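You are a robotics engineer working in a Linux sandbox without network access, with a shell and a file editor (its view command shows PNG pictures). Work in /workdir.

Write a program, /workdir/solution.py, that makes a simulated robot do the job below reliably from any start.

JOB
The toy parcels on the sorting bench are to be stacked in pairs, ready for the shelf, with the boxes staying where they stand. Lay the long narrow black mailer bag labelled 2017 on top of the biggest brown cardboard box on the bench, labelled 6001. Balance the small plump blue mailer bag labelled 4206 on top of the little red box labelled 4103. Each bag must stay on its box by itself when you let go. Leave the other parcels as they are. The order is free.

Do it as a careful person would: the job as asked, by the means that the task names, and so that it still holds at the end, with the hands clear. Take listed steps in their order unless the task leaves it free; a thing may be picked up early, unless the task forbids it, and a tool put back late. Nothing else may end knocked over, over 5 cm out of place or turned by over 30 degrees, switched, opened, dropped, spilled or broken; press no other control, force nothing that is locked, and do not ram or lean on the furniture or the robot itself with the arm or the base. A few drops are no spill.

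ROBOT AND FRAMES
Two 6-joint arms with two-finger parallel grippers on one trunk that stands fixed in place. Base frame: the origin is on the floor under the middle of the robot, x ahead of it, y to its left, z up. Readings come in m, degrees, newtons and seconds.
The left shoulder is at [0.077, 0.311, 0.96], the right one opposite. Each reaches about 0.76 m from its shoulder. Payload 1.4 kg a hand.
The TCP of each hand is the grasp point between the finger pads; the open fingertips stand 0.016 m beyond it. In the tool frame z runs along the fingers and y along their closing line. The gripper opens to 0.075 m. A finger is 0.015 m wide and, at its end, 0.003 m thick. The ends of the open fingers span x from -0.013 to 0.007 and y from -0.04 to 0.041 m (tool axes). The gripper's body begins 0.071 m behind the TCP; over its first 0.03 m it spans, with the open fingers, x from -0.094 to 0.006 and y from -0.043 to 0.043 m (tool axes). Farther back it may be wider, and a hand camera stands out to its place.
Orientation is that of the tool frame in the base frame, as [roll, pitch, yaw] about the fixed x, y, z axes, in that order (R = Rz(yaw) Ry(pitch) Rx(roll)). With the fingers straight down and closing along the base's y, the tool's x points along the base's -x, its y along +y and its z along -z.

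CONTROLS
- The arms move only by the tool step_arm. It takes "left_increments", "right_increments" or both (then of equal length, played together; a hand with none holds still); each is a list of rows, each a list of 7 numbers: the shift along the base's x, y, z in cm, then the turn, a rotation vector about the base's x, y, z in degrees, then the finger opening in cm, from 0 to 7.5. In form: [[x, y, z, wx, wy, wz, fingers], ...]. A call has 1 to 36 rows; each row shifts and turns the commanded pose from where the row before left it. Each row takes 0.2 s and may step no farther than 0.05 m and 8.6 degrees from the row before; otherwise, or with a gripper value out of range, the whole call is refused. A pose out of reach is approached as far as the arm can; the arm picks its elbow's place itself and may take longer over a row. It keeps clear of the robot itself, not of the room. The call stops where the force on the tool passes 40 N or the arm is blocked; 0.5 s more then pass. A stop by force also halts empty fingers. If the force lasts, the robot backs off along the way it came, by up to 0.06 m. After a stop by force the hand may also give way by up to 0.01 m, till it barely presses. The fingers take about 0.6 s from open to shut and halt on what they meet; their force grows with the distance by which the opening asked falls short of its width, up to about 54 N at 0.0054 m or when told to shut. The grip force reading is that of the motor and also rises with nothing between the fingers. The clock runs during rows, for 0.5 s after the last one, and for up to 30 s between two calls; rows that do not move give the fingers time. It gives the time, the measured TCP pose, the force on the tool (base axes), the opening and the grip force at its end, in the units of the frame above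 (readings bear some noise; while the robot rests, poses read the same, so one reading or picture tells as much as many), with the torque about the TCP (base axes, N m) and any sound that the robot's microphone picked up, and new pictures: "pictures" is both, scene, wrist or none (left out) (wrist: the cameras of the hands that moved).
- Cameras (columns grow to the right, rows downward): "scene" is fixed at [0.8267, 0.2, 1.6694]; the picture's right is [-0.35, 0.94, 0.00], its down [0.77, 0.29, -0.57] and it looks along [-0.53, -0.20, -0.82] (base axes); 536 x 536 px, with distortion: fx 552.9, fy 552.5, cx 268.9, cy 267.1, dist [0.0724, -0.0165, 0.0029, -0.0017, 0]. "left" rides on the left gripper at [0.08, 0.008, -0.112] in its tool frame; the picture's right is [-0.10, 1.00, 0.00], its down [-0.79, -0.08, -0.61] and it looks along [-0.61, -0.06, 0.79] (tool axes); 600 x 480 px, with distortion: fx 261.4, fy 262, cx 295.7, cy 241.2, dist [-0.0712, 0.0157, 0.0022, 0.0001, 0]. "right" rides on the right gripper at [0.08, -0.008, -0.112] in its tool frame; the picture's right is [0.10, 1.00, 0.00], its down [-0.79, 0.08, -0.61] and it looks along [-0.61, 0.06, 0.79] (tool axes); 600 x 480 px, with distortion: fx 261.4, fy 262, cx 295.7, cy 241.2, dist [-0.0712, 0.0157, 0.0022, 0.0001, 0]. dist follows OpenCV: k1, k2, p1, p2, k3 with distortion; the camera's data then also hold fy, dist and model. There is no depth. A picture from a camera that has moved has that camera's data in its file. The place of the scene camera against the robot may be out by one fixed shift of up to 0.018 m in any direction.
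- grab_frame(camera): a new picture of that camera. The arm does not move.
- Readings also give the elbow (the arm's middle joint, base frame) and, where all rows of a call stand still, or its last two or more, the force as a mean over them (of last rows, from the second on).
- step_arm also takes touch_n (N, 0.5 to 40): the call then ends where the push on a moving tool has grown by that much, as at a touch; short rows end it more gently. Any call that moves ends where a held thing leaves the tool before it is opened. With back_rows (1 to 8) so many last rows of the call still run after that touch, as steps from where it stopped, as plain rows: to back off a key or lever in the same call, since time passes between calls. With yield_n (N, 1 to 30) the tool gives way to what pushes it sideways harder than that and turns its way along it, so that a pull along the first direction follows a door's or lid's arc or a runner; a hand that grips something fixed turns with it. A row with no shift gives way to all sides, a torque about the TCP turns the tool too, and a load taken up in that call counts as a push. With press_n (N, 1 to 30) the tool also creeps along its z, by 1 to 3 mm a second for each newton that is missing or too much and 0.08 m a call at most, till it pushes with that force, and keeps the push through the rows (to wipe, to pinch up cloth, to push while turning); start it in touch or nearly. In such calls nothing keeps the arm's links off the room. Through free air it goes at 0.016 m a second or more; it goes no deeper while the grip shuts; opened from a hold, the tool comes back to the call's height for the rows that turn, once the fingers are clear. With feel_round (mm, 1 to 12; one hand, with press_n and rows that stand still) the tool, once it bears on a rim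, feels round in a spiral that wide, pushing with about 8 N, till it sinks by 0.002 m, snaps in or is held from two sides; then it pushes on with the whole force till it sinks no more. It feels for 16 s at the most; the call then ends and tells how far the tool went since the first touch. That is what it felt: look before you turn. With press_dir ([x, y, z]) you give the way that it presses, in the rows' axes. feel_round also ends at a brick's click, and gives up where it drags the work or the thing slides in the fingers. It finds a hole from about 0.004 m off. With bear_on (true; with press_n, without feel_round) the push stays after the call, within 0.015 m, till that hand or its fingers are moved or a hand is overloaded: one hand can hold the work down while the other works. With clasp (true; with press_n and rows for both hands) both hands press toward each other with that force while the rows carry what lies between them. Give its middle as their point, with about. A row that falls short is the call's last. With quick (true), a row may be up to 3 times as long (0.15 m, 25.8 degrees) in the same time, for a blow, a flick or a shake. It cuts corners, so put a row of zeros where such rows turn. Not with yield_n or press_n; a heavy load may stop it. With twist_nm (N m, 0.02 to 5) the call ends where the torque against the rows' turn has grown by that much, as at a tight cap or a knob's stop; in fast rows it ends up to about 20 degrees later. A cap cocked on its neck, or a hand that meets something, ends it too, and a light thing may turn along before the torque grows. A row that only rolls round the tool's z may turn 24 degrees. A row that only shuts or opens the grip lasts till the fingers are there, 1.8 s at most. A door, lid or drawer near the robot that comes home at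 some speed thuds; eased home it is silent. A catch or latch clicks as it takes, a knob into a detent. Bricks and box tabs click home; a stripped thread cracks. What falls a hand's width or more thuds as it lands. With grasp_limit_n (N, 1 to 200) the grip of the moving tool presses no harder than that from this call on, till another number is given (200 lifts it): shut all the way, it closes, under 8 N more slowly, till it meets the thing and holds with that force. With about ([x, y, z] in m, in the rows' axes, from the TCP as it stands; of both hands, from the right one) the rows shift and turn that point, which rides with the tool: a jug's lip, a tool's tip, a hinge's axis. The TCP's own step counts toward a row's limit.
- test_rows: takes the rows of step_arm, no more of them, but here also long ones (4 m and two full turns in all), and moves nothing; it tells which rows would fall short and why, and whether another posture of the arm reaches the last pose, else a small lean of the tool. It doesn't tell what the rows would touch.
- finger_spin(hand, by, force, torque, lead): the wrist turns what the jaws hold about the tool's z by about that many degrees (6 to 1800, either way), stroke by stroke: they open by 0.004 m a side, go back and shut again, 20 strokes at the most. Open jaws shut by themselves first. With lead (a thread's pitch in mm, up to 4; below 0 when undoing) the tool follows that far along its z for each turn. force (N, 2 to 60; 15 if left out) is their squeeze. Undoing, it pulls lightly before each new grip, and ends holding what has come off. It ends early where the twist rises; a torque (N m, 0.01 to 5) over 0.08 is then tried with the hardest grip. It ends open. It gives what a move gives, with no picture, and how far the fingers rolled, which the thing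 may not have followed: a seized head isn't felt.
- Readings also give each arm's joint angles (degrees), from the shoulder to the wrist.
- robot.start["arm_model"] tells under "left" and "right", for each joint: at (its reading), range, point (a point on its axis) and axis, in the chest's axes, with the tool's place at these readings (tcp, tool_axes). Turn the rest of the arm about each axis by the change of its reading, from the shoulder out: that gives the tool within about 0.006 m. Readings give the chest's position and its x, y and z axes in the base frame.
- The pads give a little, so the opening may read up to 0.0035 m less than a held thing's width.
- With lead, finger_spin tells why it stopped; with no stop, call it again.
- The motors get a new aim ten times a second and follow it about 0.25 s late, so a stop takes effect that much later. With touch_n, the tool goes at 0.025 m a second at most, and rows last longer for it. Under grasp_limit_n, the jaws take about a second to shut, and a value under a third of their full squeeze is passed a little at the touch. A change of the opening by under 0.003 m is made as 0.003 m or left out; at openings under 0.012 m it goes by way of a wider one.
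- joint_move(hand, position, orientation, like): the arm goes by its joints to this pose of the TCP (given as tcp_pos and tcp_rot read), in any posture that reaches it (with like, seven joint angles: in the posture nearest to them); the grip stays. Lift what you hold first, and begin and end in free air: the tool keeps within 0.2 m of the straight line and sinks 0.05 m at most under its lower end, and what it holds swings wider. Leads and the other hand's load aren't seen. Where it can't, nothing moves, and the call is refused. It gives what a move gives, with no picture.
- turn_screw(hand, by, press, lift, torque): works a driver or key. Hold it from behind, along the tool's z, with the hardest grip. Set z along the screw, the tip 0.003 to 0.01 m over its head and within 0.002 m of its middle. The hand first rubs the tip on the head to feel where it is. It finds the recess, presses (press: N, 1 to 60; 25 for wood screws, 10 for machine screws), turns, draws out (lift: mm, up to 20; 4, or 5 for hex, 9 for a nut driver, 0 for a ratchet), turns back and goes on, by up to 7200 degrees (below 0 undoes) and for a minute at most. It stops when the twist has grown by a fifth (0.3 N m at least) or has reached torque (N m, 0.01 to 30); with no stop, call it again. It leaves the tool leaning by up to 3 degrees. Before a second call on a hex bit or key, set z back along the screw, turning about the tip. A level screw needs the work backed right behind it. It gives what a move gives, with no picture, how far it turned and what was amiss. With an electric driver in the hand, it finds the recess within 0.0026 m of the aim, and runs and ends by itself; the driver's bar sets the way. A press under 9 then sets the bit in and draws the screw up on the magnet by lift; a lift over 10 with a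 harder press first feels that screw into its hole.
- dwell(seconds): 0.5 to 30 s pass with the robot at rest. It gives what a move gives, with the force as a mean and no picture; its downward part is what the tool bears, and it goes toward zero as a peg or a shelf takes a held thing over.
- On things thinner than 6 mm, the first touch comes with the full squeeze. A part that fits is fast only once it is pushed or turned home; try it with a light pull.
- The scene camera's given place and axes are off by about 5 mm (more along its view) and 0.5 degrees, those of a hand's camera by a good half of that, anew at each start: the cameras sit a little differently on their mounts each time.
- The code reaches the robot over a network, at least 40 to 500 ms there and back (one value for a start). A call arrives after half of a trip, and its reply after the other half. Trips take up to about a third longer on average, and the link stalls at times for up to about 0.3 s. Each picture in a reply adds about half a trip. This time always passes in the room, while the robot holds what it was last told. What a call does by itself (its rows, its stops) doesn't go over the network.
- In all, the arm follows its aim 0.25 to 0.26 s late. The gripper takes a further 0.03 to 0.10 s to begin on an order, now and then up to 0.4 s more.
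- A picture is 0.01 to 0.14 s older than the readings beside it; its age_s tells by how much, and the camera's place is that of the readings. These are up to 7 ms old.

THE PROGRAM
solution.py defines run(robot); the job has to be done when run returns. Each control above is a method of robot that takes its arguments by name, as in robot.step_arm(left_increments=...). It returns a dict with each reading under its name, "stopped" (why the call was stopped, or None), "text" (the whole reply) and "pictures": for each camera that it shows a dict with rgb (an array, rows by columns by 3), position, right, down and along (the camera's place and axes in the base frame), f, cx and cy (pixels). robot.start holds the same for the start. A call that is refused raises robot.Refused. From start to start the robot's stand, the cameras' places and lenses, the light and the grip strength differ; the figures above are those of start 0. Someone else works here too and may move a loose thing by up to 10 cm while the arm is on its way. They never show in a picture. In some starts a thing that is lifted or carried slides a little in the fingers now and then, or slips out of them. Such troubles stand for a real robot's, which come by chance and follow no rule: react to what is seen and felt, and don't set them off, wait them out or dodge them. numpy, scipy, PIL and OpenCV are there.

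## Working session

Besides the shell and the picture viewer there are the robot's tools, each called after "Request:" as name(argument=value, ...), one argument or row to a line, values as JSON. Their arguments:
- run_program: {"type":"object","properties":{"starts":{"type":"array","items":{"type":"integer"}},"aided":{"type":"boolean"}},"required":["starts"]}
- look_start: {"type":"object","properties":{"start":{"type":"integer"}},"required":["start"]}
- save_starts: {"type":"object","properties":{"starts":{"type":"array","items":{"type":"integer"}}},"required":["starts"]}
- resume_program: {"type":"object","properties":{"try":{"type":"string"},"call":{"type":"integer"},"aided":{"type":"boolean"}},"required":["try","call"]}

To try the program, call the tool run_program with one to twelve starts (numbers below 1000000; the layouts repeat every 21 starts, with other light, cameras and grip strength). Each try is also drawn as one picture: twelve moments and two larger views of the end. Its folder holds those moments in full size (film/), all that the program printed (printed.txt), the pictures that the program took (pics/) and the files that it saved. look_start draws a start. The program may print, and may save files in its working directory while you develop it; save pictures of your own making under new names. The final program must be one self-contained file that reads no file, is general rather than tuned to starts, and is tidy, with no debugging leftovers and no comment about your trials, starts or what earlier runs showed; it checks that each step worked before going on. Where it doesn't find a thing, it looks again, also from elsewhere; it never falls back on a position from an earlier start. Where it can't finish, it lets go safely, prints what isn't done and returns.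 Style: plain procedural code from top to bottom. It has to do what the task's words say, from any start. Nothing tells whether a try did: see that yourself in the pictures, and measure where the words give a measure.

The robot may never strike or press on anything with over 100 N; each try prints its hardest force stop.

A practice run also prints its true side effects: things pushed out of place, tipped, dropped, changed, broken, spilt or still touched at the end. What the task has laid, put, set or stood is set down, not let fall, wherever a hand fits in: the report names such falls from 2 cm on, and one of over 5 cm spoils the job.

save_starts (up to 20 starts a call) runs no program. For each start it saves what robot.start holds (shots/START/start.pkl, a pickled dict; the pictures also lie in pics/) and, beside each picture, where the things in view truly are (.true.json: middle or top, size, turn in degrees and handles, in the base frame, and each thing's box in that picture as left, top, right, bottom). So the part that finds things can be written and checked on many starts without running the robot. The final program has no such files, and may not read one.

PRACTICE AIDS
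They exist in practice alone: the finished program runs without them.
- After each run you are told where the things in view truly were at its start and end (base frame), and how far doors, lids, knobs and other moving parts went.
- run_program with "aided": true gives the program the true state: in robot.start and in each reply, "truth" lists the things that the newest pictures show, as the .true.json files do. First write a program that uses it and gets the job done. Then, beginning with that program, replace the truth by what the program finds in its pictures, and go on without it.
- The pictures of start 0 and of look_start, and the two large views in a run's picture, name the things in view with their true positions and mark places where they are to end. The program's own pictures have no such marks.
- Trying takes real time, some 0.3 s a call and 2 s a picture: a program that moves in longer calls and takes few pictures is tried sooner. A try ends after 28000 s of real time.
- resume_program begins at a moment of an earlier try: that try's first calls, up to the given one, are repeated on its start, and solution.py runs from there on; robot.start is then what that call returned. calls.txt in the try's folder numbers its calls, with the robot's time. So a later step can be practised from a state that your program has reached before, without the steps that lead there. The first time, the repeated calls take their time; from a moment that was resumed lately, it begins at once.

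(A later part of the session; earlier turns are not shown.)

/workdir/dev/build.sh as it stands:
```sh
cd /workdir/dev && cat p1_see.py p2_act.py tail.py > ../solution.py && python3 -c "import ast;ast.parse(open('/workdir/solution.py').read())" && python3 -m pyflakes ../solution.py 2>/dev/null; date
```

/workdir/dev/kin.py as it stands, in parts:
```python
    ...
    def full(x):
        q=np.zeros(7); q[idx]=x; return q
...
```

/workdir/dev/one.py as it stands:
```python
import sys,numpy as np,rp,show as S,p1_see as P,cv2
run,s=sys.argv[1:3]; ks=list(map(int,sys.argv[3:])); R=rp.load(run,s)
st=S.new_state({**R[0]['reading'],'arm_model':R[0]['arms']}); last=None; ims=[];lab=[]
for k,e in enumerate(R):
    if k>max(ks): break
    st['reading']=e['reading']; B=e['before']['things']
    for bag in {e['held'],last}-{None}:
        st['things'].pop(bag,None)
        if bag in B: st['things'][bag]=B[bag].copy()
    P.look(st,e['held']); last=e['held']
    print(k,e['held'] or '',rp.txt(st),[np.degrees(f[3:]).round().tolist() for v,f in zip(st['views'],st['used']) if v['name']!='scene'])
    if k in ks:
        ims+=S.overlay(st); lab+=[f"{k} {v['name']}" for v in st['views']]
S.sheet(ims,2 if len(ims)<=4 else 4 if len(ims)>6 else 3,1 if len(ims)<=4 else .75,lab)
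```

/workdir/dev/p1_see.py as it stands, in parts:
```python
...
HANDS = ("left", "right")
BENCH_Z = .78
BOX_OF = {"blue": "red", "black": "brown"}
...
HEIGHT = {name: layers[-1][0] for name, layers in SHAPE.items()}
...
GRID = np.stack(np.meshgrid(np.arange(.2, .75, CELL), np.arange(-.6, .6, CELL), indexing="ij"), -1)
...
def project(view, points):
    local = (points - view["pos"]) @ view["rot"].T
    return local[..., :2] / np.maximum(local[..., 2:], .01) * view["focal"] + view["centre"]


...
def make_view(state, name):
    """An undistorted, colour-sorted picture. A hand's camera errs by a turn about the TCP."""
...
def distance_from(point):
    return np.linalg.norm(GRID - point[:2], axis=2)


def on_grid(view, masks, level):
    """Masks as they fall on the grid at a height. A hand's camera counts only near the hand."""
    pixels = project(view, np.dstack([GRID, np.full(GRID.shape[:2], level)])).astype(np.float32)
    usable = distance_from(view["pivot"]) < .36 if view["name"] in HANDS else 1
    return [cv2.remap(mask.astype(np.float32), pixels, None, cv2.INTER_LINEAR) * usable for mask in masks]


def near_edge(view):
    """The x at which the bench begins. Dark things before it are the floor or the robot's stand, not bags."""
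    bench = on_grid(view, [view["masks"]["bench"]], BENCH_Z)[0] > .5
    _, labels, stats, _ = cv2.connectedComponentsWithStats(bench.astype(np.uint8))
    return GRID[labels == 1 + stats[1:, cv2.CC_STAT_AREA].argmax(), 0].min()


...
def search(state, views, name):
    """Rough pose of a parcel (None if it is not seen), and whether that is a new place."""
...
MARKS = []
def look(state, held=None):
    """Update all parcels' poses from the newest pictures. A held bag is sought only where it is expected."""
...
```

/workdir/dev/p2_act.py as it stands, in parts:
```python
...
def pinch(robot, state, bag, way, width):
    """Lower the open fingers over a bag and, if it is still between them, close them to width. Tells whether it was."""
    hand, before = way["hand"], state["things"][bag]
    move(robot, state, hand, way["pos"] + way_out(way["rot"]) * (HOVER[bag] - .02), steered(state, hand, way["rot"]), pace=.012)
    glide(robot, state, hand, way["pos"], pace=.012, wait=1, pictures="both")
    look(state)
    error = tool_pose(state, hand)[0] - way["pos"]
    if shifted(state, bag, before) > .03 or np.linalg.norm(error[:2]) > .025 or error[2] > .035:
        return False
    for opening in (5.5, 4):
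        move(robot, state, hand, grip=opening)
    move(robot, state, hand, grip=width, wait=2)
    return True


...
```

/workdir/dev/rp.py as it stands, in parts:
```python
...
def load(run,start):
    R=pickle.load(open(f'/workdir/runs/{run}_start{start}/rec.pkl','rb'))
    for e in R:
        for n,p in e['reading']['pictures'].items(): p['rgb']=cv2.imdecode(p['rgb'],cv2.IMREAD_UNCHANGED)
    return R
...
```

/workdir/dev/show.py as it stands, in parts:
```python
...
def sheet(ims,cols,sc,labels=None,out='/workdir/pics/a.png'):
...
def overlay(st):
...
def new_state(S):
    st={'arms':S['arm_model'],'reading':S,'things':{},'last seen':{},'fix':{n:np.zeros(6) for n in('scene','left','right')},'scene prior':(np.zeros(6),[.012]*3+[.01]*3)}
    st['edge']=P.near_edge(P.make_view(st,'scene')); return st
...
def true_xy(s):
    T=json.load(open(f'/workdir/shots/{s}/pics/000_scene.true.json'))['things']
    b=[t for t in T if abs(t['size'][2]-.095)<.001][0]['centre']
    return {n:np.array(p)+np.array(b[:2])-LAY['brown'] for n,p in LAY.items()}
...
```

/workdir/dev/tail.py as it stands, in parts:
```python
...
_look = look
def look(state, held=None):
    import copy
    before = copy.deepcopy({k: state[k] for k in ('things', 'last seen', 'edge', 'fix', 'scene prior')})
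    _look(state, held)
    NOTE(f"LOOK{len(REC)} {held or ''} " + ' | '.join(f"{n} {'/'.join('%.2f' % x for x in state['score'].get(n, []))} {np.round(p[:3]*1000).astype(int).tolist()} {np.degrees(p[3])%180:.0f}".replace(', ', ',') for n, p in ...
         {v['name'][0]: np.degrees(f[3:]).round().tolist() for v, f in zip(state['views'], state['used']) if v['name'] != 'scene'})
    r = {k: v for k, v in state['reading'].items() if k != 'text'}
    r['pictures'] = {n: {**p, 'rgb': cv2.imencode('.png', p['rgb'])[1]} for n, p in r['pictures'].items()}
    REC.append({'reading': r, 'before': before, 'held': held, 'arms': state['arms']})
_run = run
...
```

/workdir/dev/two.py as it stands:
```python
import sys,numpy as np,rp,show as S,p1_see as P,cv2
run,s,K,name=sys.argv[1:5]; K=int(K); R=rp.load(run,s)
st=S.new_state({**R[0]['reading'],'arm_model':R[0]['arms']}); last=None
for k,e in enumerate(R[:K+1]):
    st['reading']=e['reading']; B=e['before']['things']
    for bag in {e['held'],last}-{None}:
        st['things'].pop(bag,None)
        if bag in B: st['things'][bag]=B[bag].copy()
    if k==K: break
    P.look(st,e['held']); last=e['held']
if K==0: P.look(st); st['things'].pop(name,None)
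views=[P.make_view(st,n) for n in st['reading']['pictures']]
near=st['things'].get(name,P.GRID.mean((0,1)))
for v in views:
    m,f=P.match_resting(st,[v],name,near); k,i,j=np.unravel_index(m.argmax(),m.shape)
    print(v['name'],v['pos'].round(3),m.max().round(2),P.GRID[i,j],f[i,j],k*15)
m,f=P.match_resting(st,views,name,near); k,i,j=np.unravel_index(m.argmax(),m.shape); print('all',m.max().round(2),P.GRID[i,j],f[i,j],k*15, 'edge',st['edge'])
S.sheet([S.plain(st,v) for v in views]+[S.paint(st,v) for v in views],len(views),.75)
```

View /workdir/pics/b.png

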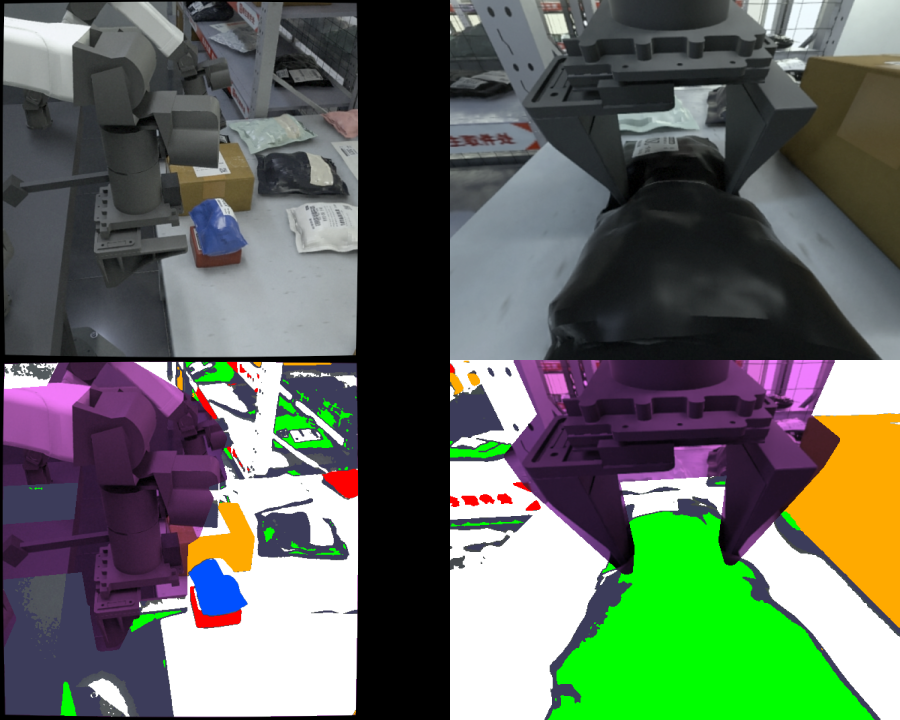

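```bash
cd /workdir/dev; python3 - <<'E'
s=open('p1_see.py').read()
old=s[s.index('def on_grid'):s.index('def near_edge')]
new='''def on_grid(view, masks, level):
    """Masks as they fall on the grid at a height. A camera counts only where it looks down, a hand's only nearby."""
    pixels = project(view, np.dstack([GRID, np.full(GRID.shape[:2], level)])).astype(np.float32)
    usable = view["pos"][2] - level > .03 + .15 * distance_from(view["pos"])
    if view["name"] in HANDS:
        usable &= distance_from(view["pivot"]) < .36
    return [cv2.remap(mask.astype(np.float32), pixels, None, cv2.INTER_LINEAR) * usable for mask in masks]


'''
s=s.replace(old,new); open('p1_see.py','w').write(s)
E
python3 one.py 015 35 12 13 14 15 | tail -8; python3 brief.py 015 35 | tail -14
```

```text
8  brown 0.64/0.64 [528,29,781] 180 | red 0.00/-0.02 [505,-157,781] 179 | blue 0.00/-0.09 [513,-161,822] 93 | black 1.48/1.46 [528,231,780] 1 [[2.0, 0.0, -1.0]]
9  brown 0.65/0.64 [528,28,782] 179 | red 0.02/0.01 [506,-157,782] 179 | blue 0.47/0.47 [511,-164,823] 92 | black 0.79/0.78 [527,230,781] 1 [[4.0, -0.0, -1.0]]
10  brown 0.32/0.31 [526,28,782] 179 | red 0.03/-0.02 [504,-156,782] 178 | blue 0.47/0.46 [510,-166,822] 92 | black 0.49/0.49 [527,232,785] 3 [[3.0, -5.0, -0.0]]
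11  brown 0.52/0.52 [525,29,783] 178 | red 0.03/-0.02 [503,-156,783] 178 | blue 0.46/0.46 [508,-168,822] 93 | black 1.23/1.15 [532,229,781] 3 [[4.0, -2.0, -1.0]]
12  brown 0.33/0.33 [522,26,783] 179 | red 0.03/-0.02 [501,-156,783] 178 | blue 0.48/0.47 [506,-170,822] 93 | black 0.46/0.44 [532,231,788] 4 [[4.0, -7.0, 0.0]]
13 black brown 0.40/0.14 [535,29,784] 176 | red 0.00/0.00 [501,-156,784] 178 | blue 0.00/-0.00 [506,-170,822] 93 | black  [545,219,914] 172 [[3.0, -3.0, -1.0]]
14 black brown 0.38/0.27 [529,-8,782] 180 | red 0.07/-0.00 [516,-106,782] 178 | blue 0.37/-0.01 [561,-207,818] 169 | black  [529,23,922] 172 [[3.0, -1.0, -0.0]]
15 black brown 0.34/0.11 [540,10,784] 93 | red 0.07/-0.01 [516,-106,783] 178 | blue 0.27/0.03 [506,-171,827] 92 | black  [530,27,888] 3 [[3.0, -4.0, -1.0]]
8 l t55 [487,238,937] o75 g0.1 :: black 1.48/1.45 [528,232,780] 1 | brown 0.64/0.64 [528,29,781] 180
9 l t58 [521,233,856] o75 g0.0 :: black 0.79/0.78 [527,231,781] 1 | brown 0.65/0.64 [528,28,782] 179
   way left [ 1. 25.  0. 26.]
10 l t63 [530,228,812] o75 g0.0 :: black 0.50/0.50 [527,232,785] 3 | brown 0.59/0.59 [526,28,783] 178
   REACH l t74 [540,224,810] o28 g0.1 /hang 0.42 1.15
11 l t84 [519,234,857] o75 g0.1 :: black 1.23/1.16 [532,228,781] 3 | brown 0.68/0.67 [525,27,783] 179
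   way left [ 3. 25.  0. 26.]
12 l t88 [534,227,809] o75 g0.1 :: black 0.50/0.48 [532,230,788] 4 | brown 0.48/0.46 [522,26,784] 179
13 l t105 [543,221,953] o13 g4.3 :: black  [543,220,913] 170 | brown 0.39/0.11 [528,22,782] 178 s[-6,-1,-10]
14 l t109 [526,19,962] o13 g4.4 :: black  [520,28,922] 1 | brown 0.33/0.24 [526,24,781] 180 s[-12,9,-10]
15 l t115 [528,19,918] o13 g1.9 :: black  [528,23,890] 1 | brown 0.47/0.43 [524,20,789] 0 s[-5,4,1] /outcome placed
   REACH l t118 [530,19,920] o27 g0.1 /hang 0.21 1.07
16 l t127 [447,53,1048] o75 g0.0 :: black 1.05/1.01 [526,28,874] 178 | brown 0.54/0.52 [525,25,782] 179
17 l t132 [262,438,1014] o75 g0.0 :: black 0.51/0.51 [526,29,874] 176 | brown 0.46/0.45 [525,25,781] 0
```

View /workdir/pics/a.png

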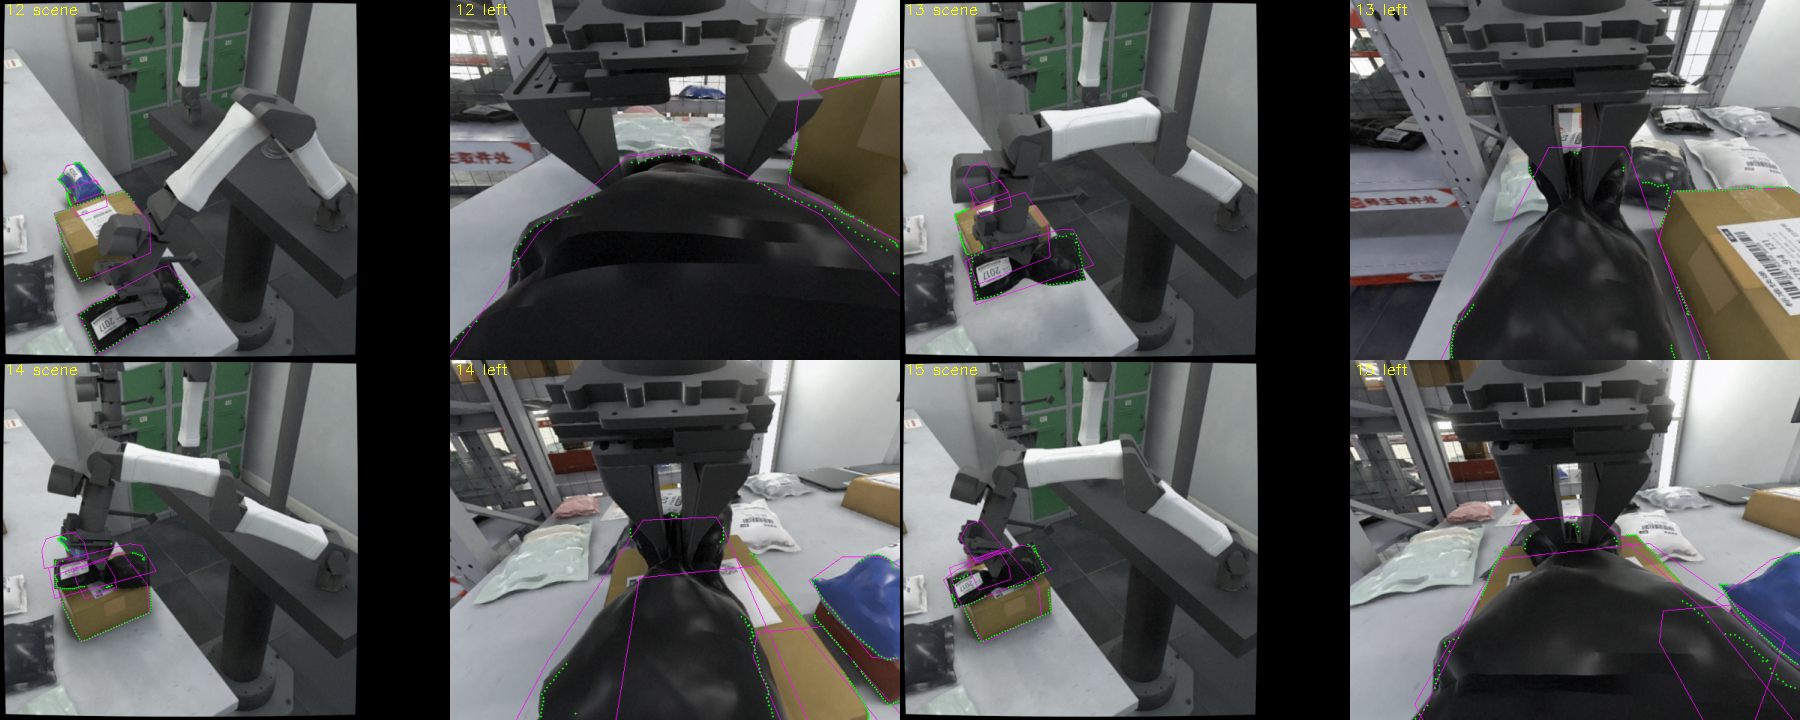

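```bash
cd /workdir/dev; grep LOOK ../runs/015_start35/log.txt | tail -10 | cut -c1-260; cat > three.py <<'E'
import sys,numpy as np,rp,show as S,p1_see as P,cv2
run,s,K=sys.argv[1:4]; K=int(K); R=rp.load(run,s)
st=S.new_state({**R[0]['reading'],'arm_model':R[0]['arms']}); last=None
f0=P.fit
def fit(*a):
    o=f0(*a); print('  cost',round(o[0],1),{n:(np.round(p[:3]*1000).astype(int).tolist(),round(np.degrees(p[3]))) for n,p in o[1].items()},[np.r_[f[:3]*1000,np.degrees(f[3:])].round(1).tolist() for f in o[2]]); print('     ',[(v,n,len(p)) for v,n,p in P.MARKS]); return o
for k,e in enumerate(R[:K+1]):
    st['reading']=e['reading']; B=e['before']['things']
    for bag in {e['held'],last}-{None}:
        st['things'].pop(bag,None)
        if bag in B: st['things'][bag]=B[bag].copy()
    if k>=K-1: P.fit=fit; print(k,{n:(np.round(p[:3]*1000).astype(int).tolist(),round(np.degrees(p[3]))) for n,p in st['things'].items()},[np.r_[f[:3]*1000,np.degrees(f[3:])].round(1).tolist() for f in st['fix'].values()])
    P.look(st,e['held']); last=e['held']
S.sheet(S.overlay(st),2,1.4)
E
python3 three.py 015 35 14
```

```text
LOOK8  brown 0.64/0.64 [528,29,781] 180 | red 0.00/-0.02 [505,-157,781] 179 | blue 0.00/-0.09 [513,-160,822] 93 | black 1.48/1.45 [528,232,780] 1 {'l': [2.0, 0.0, -1.0]}
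LOOK9  brown 0.65/0.64 [528,28,782] 179 | red 0.02/0.01 [506,-157,782] 179 | blue 0.47/0.47 [511,-164,823] 93 | black 0.79/0.78 [527,231,781] 1 {'l': [4.0, -0.0, -0.0]}
LOOK10  brown 0.59/0.59 [526,28,783] 178 | red 0.03/-0.02 [504,-156,783] 178 | blue 0.47/0.46 [510,-167,822] 93 | black 0.50/0.50 [527,232,785] 3 {'l': [3.0, -6.0, -0.0]}
LOOK11  brown 0.68/0.67 [525,27,783] 179 | red 0.03/-0.02 [503,-156,783] 178 | blue 0.46/0.46 [508,-169,822] 93 | black 1.23/1.16 [532,228,781] 3 {'l': [4.0, -1.0, -1.0]}
LOOK12  brown 0.48/0.46 [522,26,784] 179 | red 0.02/-0.03 [501,-156,783] 178 | blue 0.48/0.47 [506,-171,822] 93 | black 0.50/0.48 [532,230,788] 4 {'l': [3.0, -7.0, 1.0]}
LOOK13 black brown 0.39/0.11 [528,22,782] 178 | red 0.00/0.00 [501,-156,782] 178 | blue 0.00/-0.00 [506,-171,822] 93 | black  [543,220,913] 170 {'l': [1.0, 2.0, -2.0]}
LOOK14 black brown 0.33/0.24 [526,24,781] 180 | red 0.21/0.08 [501,-156,781] 178 | blue 0.54/0.09 [595,-234,822] 111 | black  [520,28,922] 1 {'l': [-2.0, 4.0, 3.0]}
LOOK15 black brown 0.47/0.43 [524,20,789] 0 | red 0.07/0.05 [501,-157,789] 1 | blue 0.33/-0.14 [522,-180,823] 95 | black  [528,23,890] 1 {'l': [3.0, 1.0, 2.0]}
LOOK16  brown 0.54/0.52 [525,25,782] 179 | red 0.24/0.22 [503,-167,782] 180 | blue 1.12/0.96 [510,-168,822] 94 | black 1.05/1.01 [526,28,874] 178 {'l': [2.0, -2.0, -2.0]}
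LOOK17  brown 0.46/0.45 [525,25,781] 0 | red 0.07/0.04 [503,-166,781] 179 | blue 0.45/0.44 [509,-170,821] 93 | black 0.51/0.51 [526,29,874] 176 {'r': [0.0, 0.0, 0.0], 'l': [0.0, 0.0, 0.0]}
13 {'brown': ([522, 26, 783], -1), 'red': ([501, -156, 783], 178), 'blue': ([506, -170, 822], 93), 'black': ([549, 221, 922], 3)} [[4.1, 6.9, 16.3, -0.5, 0.7, 0.0], [0.0, 0.0, -0.1, 3.8, -6.6, 0.2], [0.0, -0.0, 0.1, 1.5, -2.2, 2.5]]
  cost 14.5 {'brown': ([535, 26, 783], -3), 'red': ([501, -156, 783], 178), 'blue': ([506, -170, 822], 93), 'black': ([545, 218, 915], -7)} [[9.0, 5.3, 18.7, -0.6, 0.5, 0.4], [0.0, 0.0, -0.1, 3.0, -3.2, -1.3]]
      [(0, 'brown', 41), (0, 'black', 54), (1, 'brown', 57), (1, 'black', 58)]
  cost 14.9 {'brown': ([535, 29, 784], -4), 'red': ([501, -156, 784], 178), 'blue': ([506, -170, 822], 93), 'black': ([545, 219, 914], -8)} [[8.6, 5.2, 18.4, -0.6, 0.5, 0.3], [0.0, 0.0, -0.1, 2.9, -3.2, -1.3]]
      [(0, 'brown', 40), (0, 'black', 56), (1, 'brown', 51), (1, 'black', 58)]
14 {'brown': ([535, 29, 784], -4), 'red': ([501, -156, 784], 178), 'blue': ([506, -170, 822], 93), 'black': ([532, 19, 932], -2)} [[4.1, 6.9, 16.3, -0.5, 0.7, 0.0], [0.0, 0.0, -0.1, 3.8, -6.6, 0.2], [0.0, -0.0, 0.1, 1.5, -2.2, 2.5]]
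  cost 28.4 {'brown': ([526, 12, 785], 0), 'red': ([505, -149, 785], 177), 'blue': ([563, -202, 820], 167), 'black': ([535, 26, 927], 1)} [[6.6, 4.1, 20.9, -1.0, 0.6, 0.2], [0.0, 0.1, -0.1, 4.1, -3.6, -0.2]]
      [(0, 'brown', 55), (0, 'blue', 19), (0, 'black', 46), (1, 'red', 14), (1, 'blue', 50), (1, 'black', 51)]
  cost 60.4 {'brown': ([529, -8, 782], 0), 'red': ([516, -106, 782], 178), 'blue': ([561, -207, 818], 169), 'black': ([529, 23, 922], -8)} [[8.7, 0.2, 23.9, -1.5, 0.6, 0.3], [-0.0, 0.0, -0.1, 3.2, -0.8, -0.3]]
      [(0, 'brown', 51), (0, 'blue', 31), (0, 'black', 46), (1, 'brown', 51), (1, 'red', 42), (1, 'blue', 49), (1, 'black', 60)]
```

View /workdir/pics/a.png

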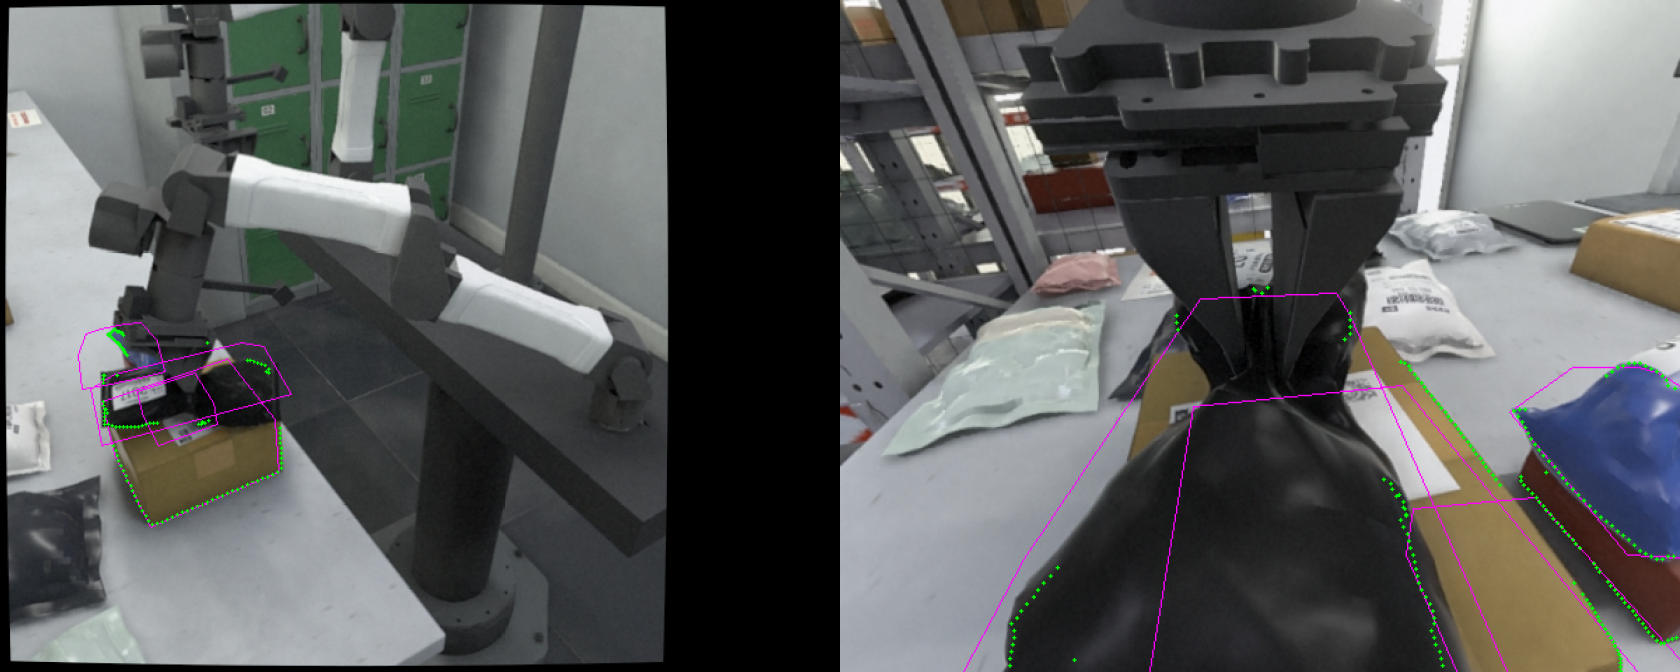

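```bash
cd /workdir/dev; ls ../runs/015_start35; cat > variants.py <<'E'
import sys,glob,pickle,numpy as np,rp,show as S,p1_see as P,cv2,copy
from multiprocessing import Pool
cv2.setNumThreads(1)
def look(state, views, held, pinch, V):
    things, priors, fresh = state["things"], {}, []
    state["score"] = {}
    for name in ("brown", "red", "blue", "black"):
        keep = name == held or (V['skip'] and held and name != P.BOX_OF[held])
        pose, new = (things.get(name), False) if keep else P.search(state, views, name)
        things.pop(name, None)
        if pose is None: continue
        things[name] = pose
        slack = .025 if new else .01
        priors[name] = pose.copy(), [slack, slack, .007, 12 * slack]
        if name != held:
            box = P.BOX_OF.get(name)
            priors[name][0][2] = P.BENCH_Z + (P.HEIGHT[box] if box and pose[2] > P.BENCH_Z + P.HEIGHT[box] / 2 else 0)
        if new: fresh.append(name)
        state["last seen"][name] = pose
    guesses = [(things, priors)]
    if "red" in fresh:
        across = things["red"] + [0, 0, 0, np.pi / 2]
        guesses.append(({**things, "red": across}, {**priors, "red": (across, priors["red"][1])}))
    fixes = [state["fix"][view["name"]] for view in views]
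    cameras = [(V['mean'] * fix, [.0005] * 3 + [V['sig']] * 3) if view["name"] in P.HANDS else state["scene prior"] for view, fix in zip(views, fixes)]
    for margin in V['margins'] if things else ():
        fits = [(*P.fit(views, fixes, cameras, *guess, margin), guess[1]) for guess in guesses]
        _, state["things"], fixes, priors = min(fits, key=lambda result: result[0])
        guesses = [(state["things"], priors)]
    if not (pinch and not V['pinch']) and not (held and not V['held']):
        state["fix"].update(zip(state["reading"]["pictures"], fixes))
        if held is None: state["scene prior"] = state["fix"]["scene"], [.006] * 3 + [.007] * 3
    state["used"]=fixes
B=dict(skip=0,mean=0,sig=.07,margins=(.035,.02),pinch=1,held=1)
VS={'v0':B,'v2':{**B,'skip':1,'pinch':0,'held':0},'v3':{**B,'skip':1,'pinch':0},'v4':{**B,'skip':1,'pinch':0,'held':0,'mean':.6,'sig':.05}}
def one(d):
    run,s=d.split('/')[-1].split('_start'); R=rp.load(run,s)
    st0=S.new_state({**R[0]['reading'],'arm_model':R[0]['arms']}); sts={v:copy.deepcopy(st0) for v in VS}; out={v:[] for v in VS}; last=None
    for k,e in enumerate(R):
        B=e['before']['things']; views=None
        pinch=e['held'] is None and min(e['reading'][h+'_tcp_pos'][2] for h in P.HANDS)<.83
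        for v,st in sts.items():
            st['reading']=e['reading']
            views=views or [P.make_view(st,n) for n in e['reading']['pictures']]
            for bag in {e['held'],last}-{None}:
                st['things'].pop(bag,None)
                if bag in B: st['things'][bag]=B[bag].copy()
            look(st,views,e['held'],pinch,VS[v])
            out[v].append((e['held'],pinch,{n:p.copy() for n,p in st['things'].items()},dict(st['score']),[np.degrees(f[3:]) for w,f in zip(views,st['used']) if w['name']!='scene']))
        last=e['held']
    return run+'/'+s,out
if __name__=='__main__':
    D=sorted(sum([glob.glob(f'/workdir/runs/{r}_start*') for r in sys.argv[1:]],[]))
    pickle.dump(Pool(2).map(one,D,1),open('/tmp/variants.pkl','wb'))
E
nproc; time python3 variants.py 011 012 015
```

```text
calls.txt
film
film.png
log.txt
pics
printed.txt
rec.pkl
solution.py
2
Still running in the background as job /tmp/bash_jobs.1000/1dcd9fb02c0e (pid 5055).
```

```bash
cd /workdir/dev; cat > vstat.py <<'E'
import pickle,numpy as np,show as S
A=pickle.load(open('/tmp/variants.pkl','rb'))
for v in A[0][1]:
    E={'brown':[],'red':[]}; ev=[]
    for name,out in A:
        T=S.true_xy(int(name.split('/')[1])); o=out[v]; prev={}; lh=None; ref={}
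        for k,(held,pinch,th,sc,fx) in enumerate(o):
            if held=='black' and 'brown' in th: E['brown'].append((np.linalg.norm(th['brown'][:2]-T['brown'])*1000,name,k))
            if held=='blue' and 'red' in th: E['red'].append((np.linalg.norm(th['red'][:2]-T['red'])*1000,name,k))
            for n in ('brown','red','blue','black'):
                if n not in th: ev.append(f'{name}:{k}:{n}-MISS')
                elif n in prev and n not in(held,lh) and np.linalg.norm((th[n]-prev[n])[:3])>.018: ev.append(f'{name}:{k}:{n}')
            prev.update(th); lh=held
    print(v,len(ev))
    for n,e in E.items():
        d=np.array([x[0] for x in e]); print('  ',n,np.percentile(d,[50,75,90,95]).round(1),[(round(a),b,c) for a,b,c in sorted(e)[::-1] if a>14][:14])
    globals()['ev_'+v]=set(ev)
common=set.intersection(*[globals()['ev_'+v] for v in A[0][1]])
print('common',' '.join(sorted(common)))
for v in A[0][1]: print(v,' '.join(sorted(globals()['ev_'+v]-common)))
E
python3 vstat.py
```

```text
v0 98
   brown [ 5.4  6.8  9.3 10.2] []
   red [ 6.4  8.9 10.8 12.8] [(91, '012/19', 7), (90, '012/19', 6), (88, '012/19', 5), (16, '012/24', 8), (14, '012/24', 7)]
v2 82
   brown [ 5.1  7.2  9.7 10.4] [(22, '015/35', 14), (18, '015/35', 15)]
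   red [ 6.3  8.6 10.5 13. ] [(91, '012/19', 7), (91, '012/19', 6), (88, '012/19', 5), (16, '012/24', 8), (14, '012/24', 7)]
v3 96
   brown [ 4.9  7.2  9.6 10.4] [(21, '015/35', 14), (18, '015/35', 15)]
   red [ 6.3  8.6 10.5 13. ] [(91, '012/19', 7), (91, '012/19', 6), (88, '012/19', 5), (16, '012/24', 8), (14, '012/24', 7)]
v4 82
   brown [ 5.1  7.6  9.4 10.3] [(23, '015/35', 14)]
   red [ 6.2  8.4 10.3 12.4] [(91, '012/19', 7), (90, '012/19', 6), (88, '012/19', 5), (15, '012/24', 8)]
common 011/0:2:blue 011/10:2:blue 011/12:2:blue 011/13:2:blue 011/14:0:black-MISS 011/14:1:black-MISS 011/14:2:black-MISS 011/14:2:blue 011/14:3:black-MISS 011/14:4:black-MISS 011/14:5:black-MISS 011/14:6:black-MISS 011/14:7:black-MISS 011/14:8:black-MISS 011/14:9:black-MISS 011/15:2:blue 011/3:9:black 012/16:13:black 012/16:2:blue 012/18:0:black-MISS 012/18:11:black 012/18:1:black-MISS 012/18:2:black-MISS 012/18:3:black-MISS 012/18:4:black-MISS 012/18:5:black-MISS 012/18:6:black-MISS 012/18:7:black-MISS 012/19:5:red 012/20:20:black 012/20:21:black-MISS 012/20:22:black-MISS 012/20:23:black-MISS 012/20:24:black-MISS 012/20:25:black-MISS 012/20:26:black-MISS 012/20:27:black-MISS 012/20:28:black-MISS 012/20:29:black-MISS 012/20:30:black-MISS 012/20:31:black-MISS 012/20:32:black-MISS 012/20:33:black-MISS 012/20:34:black-MISS 012/20:35:black-MISS 012/20:36:black-MISS 012/20:37:black-MISS 012/20:38:black-MISS 012/20:39:black-MISS 012/20:40:black-MISS 012/20:41:black-MISS 012/20:42:black-MISS 012/20:43:black-MISS 012/20:44:black-MISS 012/20:45:black-MISS 012/20:46:black-MISS 012/20:47:black-MISS 012/20:48:black-MISS 012/20:49:black-MISS 012/20:50:black-MISS 012/20:51:black-MISS 012/20:52:black-MISS 012/20:53:black-MISS 012/20:54:black-MISS 012/20:55:black-MISS 012/20:56:black-MISS 012/20:57:black-MISS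 012/20:58:black-MISS 012/20:59:black-MISS 012/20:60:black-MISS 012/20:61:black-MISS 012/20:62:black-MISS 012/20:63:black-MISS 012/20:9:black 012/24:2:blue 012/25:2:blue 012/27:9:black 015/20:16:brown 015/31:2:blue 015/36:2:blue 015/37:2:blue
v0 011/12:17:blue 011/12:17:red-MISS 011/12:18:red-MISS 011/12:19:red-MISS 011/12:20:red-MISS 011/12:21:red-MISS 011/12:22:red-MISS 011/12:23:red-MISS 011/12:24:red-MISS 011/12:25:red-MISS 011/12:26:red-MISS 011/12:27:blue 012/20:16:blue 012/20:16:red-MISS 015/20:16:red-MISS 015/35:14:blue 015/35:15:blue
v2 015/20:16:red
v3 011/12:17:blue 011/12:17:red-MISS 011/12:18:red-MISS 011/12:19:red-MISS 011/12:20:red-MISS 011/12:21:red-MISS 011/12:22:red-MISS 011/12:23:red-MISS 011/12:24:red-MISS 011/12:25:red-MISS 011/12:26:red-MISS 011/12:27:blue 012/20:16:blue 012/20:16:red-MISS 015/20:16:red
v4 015/32:17:blue
```

```bash
cd /workdir/dev; python3 - <<'E'
s=open('p1_see.py').read()
old=s[s.index('def look(state'):]
new='''def look(state, held=None, touching=False):
    """Update the parcels' poses from the newest pictures. While a bag is held, only its box is searched for.
    The cameras' errors are kept for later unless the hand is bent by a load or a touch."""
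    views = [make_view(state, name) for name in state["reading"]["pictures"]]
    things, priors, fresh = state["things"], {}, []
    state["score"] = {}
    for name in ("brown", "red", "blue", "black"):
        pose, new = search(state, views, name) if held is None or name == BOX_OF[held] else (things.get(name), False)
        things.pop(name, None)
        if pose is None:
            continue
        things[name] = state["last seen"][name] = pose
        slack = .025 if new else .01
        priors[name] = pose.copy(), [slack, slack, .007, 12 * slack]
        if name != held:
            box = BOX_OF.get(name)
            priors[name][0][2] = BENCH_Z + (HEIGHT[box] if box and pose[2] > BENCH_Z + HEIGHT[box] / 2 else 0)
        if new:
            fresh.append(name)
    guesses = [(things, priors)]
    if "red" in fresh:
        # The red box is so nearly square that the search cannot tell its length from its width.
        across = things["red"] + [0, 0, 0, np.pi / 2]
        guesses.append(({**things, "red": across}, {**priors, "red": (across, priors["red"][1])}))
    fixes = [state["fix"][view["name"]] for view in views]
    cameras = [(.6 * fix, [.0005] * 3 + [.05] * 3) if view["name"] in HANDS else state["scene prior"]
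               for view, fix in zip(views, fixes)]
    for margin in (.035, .02) if things else ():
        fits = [(*fit(views, fixes, cameras, *guess, margin), guess[1]) for guess in guesses]
        _, state["things"], fixes, priors = min(fits, key=lambda result: result[0])
        guesses = [(state["things"], priors)]
    if not (held or touching):
        state["fix"].update(zip(state["reading"]["pictures"], fixes))
        state["scene prior"] = state["fix"]["scene"], [.006] * 3 + [.007] * 3
    state["views"], state["marks"], state["used"] = views, MARKS[:], fixes
'''
s=s.replace(old,new); open('p1_see.py','w').write(s)
import re
for f in ('one.py','two.py','three.py','replay.py'):
    t=open(f).read().replace("P.look(st,e['held'])","P.look(st,e['held'],e['held'] is None and min(e['reading'][h+'_tcp_pos'][2] for h in P.HANDS)<.83)"); open(f,'w').write(t)
E
python3 three.py 015 20 16; cp ../pics/a.png ../pics/b.png; python3 three.py 015 35 14; python3 -c "
import cv2,numpy as np
a=cv2.imread('../pics/a.png');b=cv2.imread('../pics/b.png');cv2.imwrite('../pics/a.png',cv2.resize(np.vstack([b,a]),None,fx=.75,fy=.75,interpolation=cv2.INTER_AREA))"; python3 brief.py 015 20 | tail -12
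```

```text
15 {'brown': ([472, 21, 789], 1), 'red': ([449, -167, 789], 180), 'blue': ([456, -174, 820], 92), 'black': ([471, 21, 882], 1)} [[7.5, -1.7, 3.7, -0.5, 0.3, 0.0], [0.0, 0.0, -0.1, 3.8, 0.6, 2.8], [-0.0, -0.0, -0.0, -1.8, -0.0, 2.3]]
  cost 10.7 {'brown': ([472, 20, 788], 1), 'red': ([447, -170, 788], 180), 'blue': ([453, -174, 822], 92), 'black': ([470, 22, 887], 4)} [[7.8, -5.6, 6.2, -0.8, 0.4, 0.1], [0.0, 0.0, -0.2, 3.6, 1.8, 2.0]]
      [(0, 'brown', 57), (0, 'black', 59), (1, 'brown', 54), (1, 'red', 56), (1, 'blue', 57), (1, 'black', 53)]
  cost 10.6 {'brown': ([472, 20, 788], 1), 'red': ([447, -170, 788], 180), 'blue': ([453, -174, 822], 92), 'black': ([470, 22, 887], 3)} [[7.9, -5.0, 7.1, -0.8, 0.4, 0.1], [0.0, 0.0, -0.2, 3.5, 1.9, 1.9]]
      [(0, 'brown', 50), (0, 'black', 59), (1, 'brown', 54), (1, 'red', 56), (1, 'blue', 57), (1, 'black', 52)]
16 {'brown': ([472, 20, 788], 1), 'red': ([447, -170, 788], 180), 'blue': ([453, -174, 822], 92), 'black': ([469, 22, 883], 4)} [[7.5, -1.7, 3.7, -0.5, 0.3, 0.0], [0.0, 0.0, -0.1, 3.8, 0.6, 2.8], [-0.0, -0.0, -0.0, -1.8, -0.0, 2.3]]
  cost 24.1 {'brown': ([466, 34, 780], 0), 'red': ([446, -169, 780], 177), 'blue': ([450, -164, 813], 97), 'black': ([464, 37, 865], 4)} [[4.7, 0.3, 2.6, -0.3, 0.5, -0.2], [0.0, -0.0, 0.1, -6.3, -4.5, 3.3]]
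      [(0, 'brown', 51), (0, 'red', 27), (0, 'blue', 45), (0, 'black', 53), (1, 'brown', 45), (1, 'blue', 58), (1, 'black', 54)]
  cost 32.8 {'brown': ([464, 32, 774], 1), 'red': ([444, -165, 774], 179), 'blue': ([450, -160, 813], 96), 'black': ([465, 44, 871], 4)} [[4.3, 0.3, 0.4, -0.3, 0.5, -0.2], [0.1, -0.0, 0.1, -5.9, -4.7, 3.3]]
      [(0, 'brown', 52), (0, 'red', 40), (0, 'blue', 45), (0, 'black', 53), (1, 'brown', 49), (1, 'red', 29), (1, 'blue', 49), (1, 'black', 50)]
13 {'brown': ([523, 26, 783], -1), 'red': ([501, -156, 783], 178), 'blue': ([506, -171, 822], 93), 'black': ([549, 221, 922], 3)} [[5.6, 7.1, 15.7, -0.6, 0.5, -0.0], [0.0, 0.0, -0.1, 4.0, -0.5, -0.8], [0.0, -0.0, 0.1, 1.5, -2.4, 2.4]]
  cost 15.8 {'brown': ([528, 24, 782], -2), 'red': ([501, -156, 782], 178), 'blue': ([506, -171, 822], 93), 'black': ([542, 220, 917], -7)} [[7.2, 5.8, 18.0, -0.7, 0.5, 0.1], [0.0, 0.0, -0.1, 2.1, 0.3, -1.8]]
      [(0, 'brown', 45), (0, 'black', 54), (1, 'brown', 59), (1, 'black', 58)]
  cost 15.4 {'brown': ([527, 24, 782], -2), 'red': ([501, -156, 782], 178), 'blue': ([506, -171, 822], 93), 'black': ([543, 221, 913], -10)} [[6.7, 6.1, 17.7, -0.6, 0.5, 0.1], [0.0, 0.0, -0.0, 1.9, 1.3, -1.7]]
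      [(0, 'brown', 43), (0, 'black', 56), (1, 'brown', 51), (1, 'black', 52)]
14 {'brown': ([527, 24, 782], -2), 'red': ([501, -156, 782], 178), 'blue': ([506, -171, 822], 93), 'black': ([532, 19, 932], -2)} [[5.6, 7.1, 15.7, -0.6, 0.5, -0.0], [0.0, 0.0, -0.1, 4.0, -0.5, -0.8], [0.0, -0.0, 0.1, 1.5, -2.4, 2.4]]
  cost 22.8 {'brown': ([528, 18, 784], 0), 'red': ([503, -161, 784], 176), 'blue': ([516, -182, 828], 86), 'black': ([532, 36, 919], -7)} [[7.4, 4.5, 17.5, -0.9, 0.5, 0.1], [-0.0, 0.1, -0.1, 10.0, 3.7, -2.8]]
      [(0, 'brown', 55), (0, 'blue', 19), (0, 'black', 45), (1, 'red', 21), (1, 'blue', 51), (1, 'black', 50)]
  cost 30.7 {'brown': ([532, 10, 787], 0), 'red': ([506, -165, 787], 180), 'blue': ([515, -176, 824], 88), 'black': ([529, 33, 921], -11)} [[9.2, 0.2, 18.8, -1.0, 0.4, 0.3], [-0.1, 0.1, -0.1, 12.6, 6.6, -1.8]]
      [(0, 'brown', 52), (0, 'blue', 32), (0, 'black', 57), (1, 'brown', 52), (1, 'red', 46), (1, 'blue', 50), (1, 'black', 59)]
   way left [ 3. 15.  0. 16.]
10 l t62 [472,230,808] o75 g0.0 :: black 0.66/0.64 [469,230,782] 5 | brown 0.55/0.55 [473,32,783] 180
   REACH l t77 [484,231,809] o29 g0.5 /hang 0.16 0.69
11 l t86 [465,231,851] o75 g0.1 :: black 0.73/0.57 [472,234,781] 15 | brown 0.62/0.62 [473,29,782] 179
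   way left [15. 15.  0. 28.]
12 l t91 [472,232,806] o75 g0.1 :: black 0.59/0.58 [469,236,784] 16 | brown 0.89/0.89 [471,28,782] 180
13 l t108 [479,233,955] o18 g4.0 :: black  [475,234,924] 14 | brown 0.46/0.43 [472,25,779] 0 s[-8,0,-2]
14 l t112 [473,24,943] o17 g2.8 :: black  [472,24,907] 1 | brown 0.46/0.42 [471,21,789] 1 s[-4,0,-5]
15 l t122 [468,21,912] o14 g4.6 :: black  [469,22,886] 4 | brown 0.45/0.45 [471,20,788] 1 s[-2,1,5] /outcome placed
   REACH l t129 [510,-5,986] o55 g0.1 /hang 0.65 1.13
16 l t134 [437,25,1017] o75 g0.1 :: black 0.80/0.63 [469,23,862] 4 | brown 0.30/0.26 [467,12,764] 1
17 l t139 [297,412,997] o75 g0.1 :: black 0.69/0.69 [469,25,872] 5 | brown 0.42/0.42 [468,16,780] 1
```

View /workdir/pics/a.png

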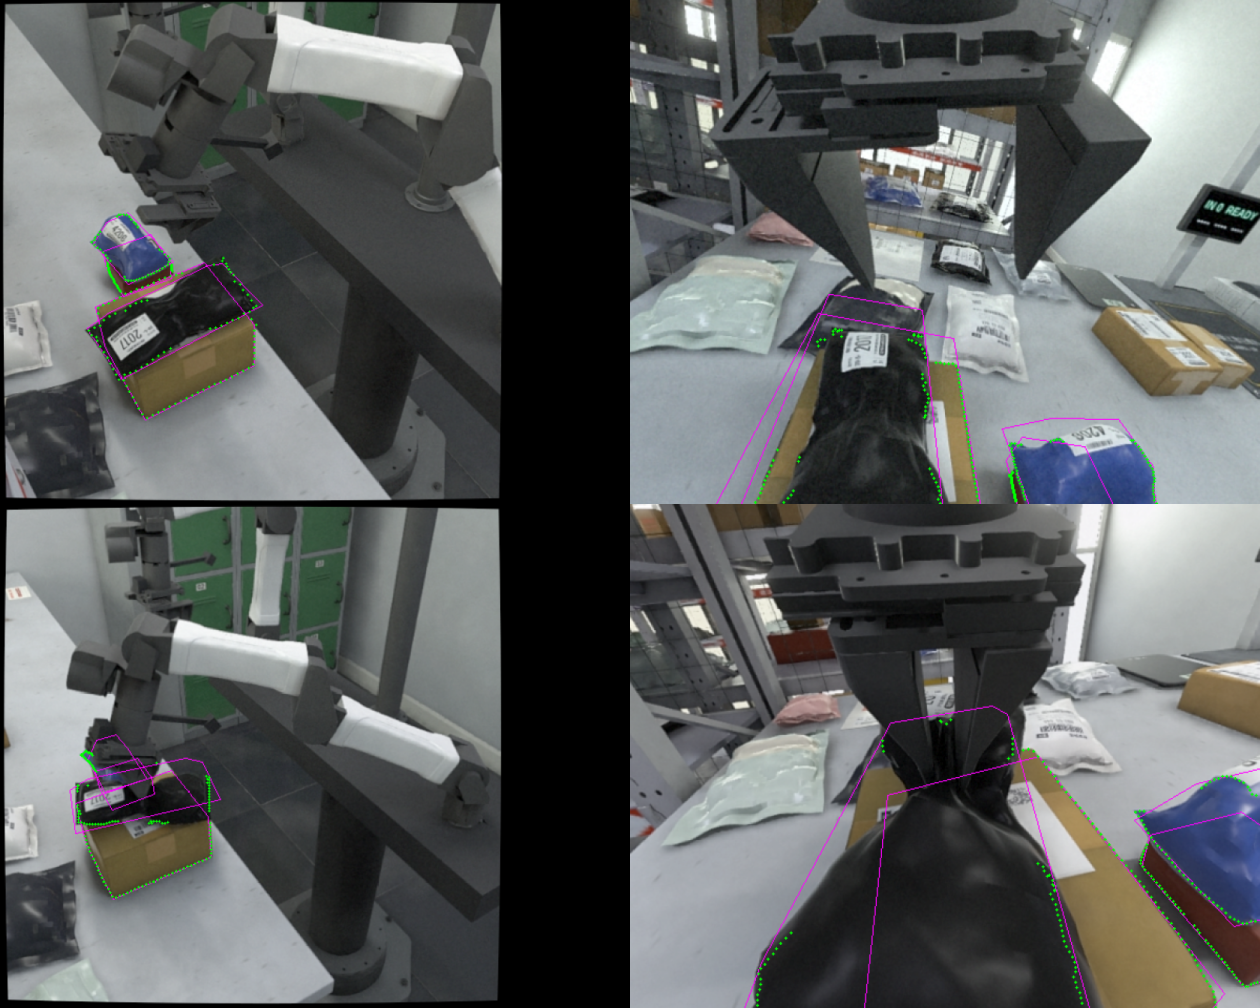

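```bash
cd /workdir/dev; python3 - <<'E'
s=open('p2_act.py').read()
s=s.replace('''pace=.012, wait=1, pictures="both")
    look(state)
    error''','''pace=.012, wait=1, pictures="both")
    look(state, touching=True)
    error''')
open('p2_act.py','w').write(s)
s=open('tail.py').read()
s=s.replace("def look(state, held=None):","def look(state, held=None, touching=False):").replace("_look(state, held)","_look(state, held, touching)").replace("'held': held,","'held': held, 'touching': touching,")
open('tail.py','w').write(s)
s=open('variants.py').read()
s=s.replace('''    fixes = [state["fix"][view["name"]] for view in views]
''','''    fixes = [state["fix"][view["name"]]*(V['from'] if view['name']!='scene' else 1) for view in views]
''')
a=s.index("B=dict(");b=s.index("def one")
s=s[:a]+"""B=dict(skip=1,mean=1,sig=.05,margins=(.035,.02),pinch=0,held=0)
VS={'v5':{**B,'from':.5},'v6':{**B,'from':0,'sig':.06},'v7':{**B,'from':.5,'margins':(.05,.03,.02)}}
"""+s[b:]
open('variants.py','w').write(s)
E
sh build.sh; cp /tmp/variants.pkl /tmp/variants1.pkl; (nohup python3 variants.py 011 012 015 > /tmp/v.log 2>&1 &)
```

```text
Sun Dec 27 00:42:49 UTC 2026
```

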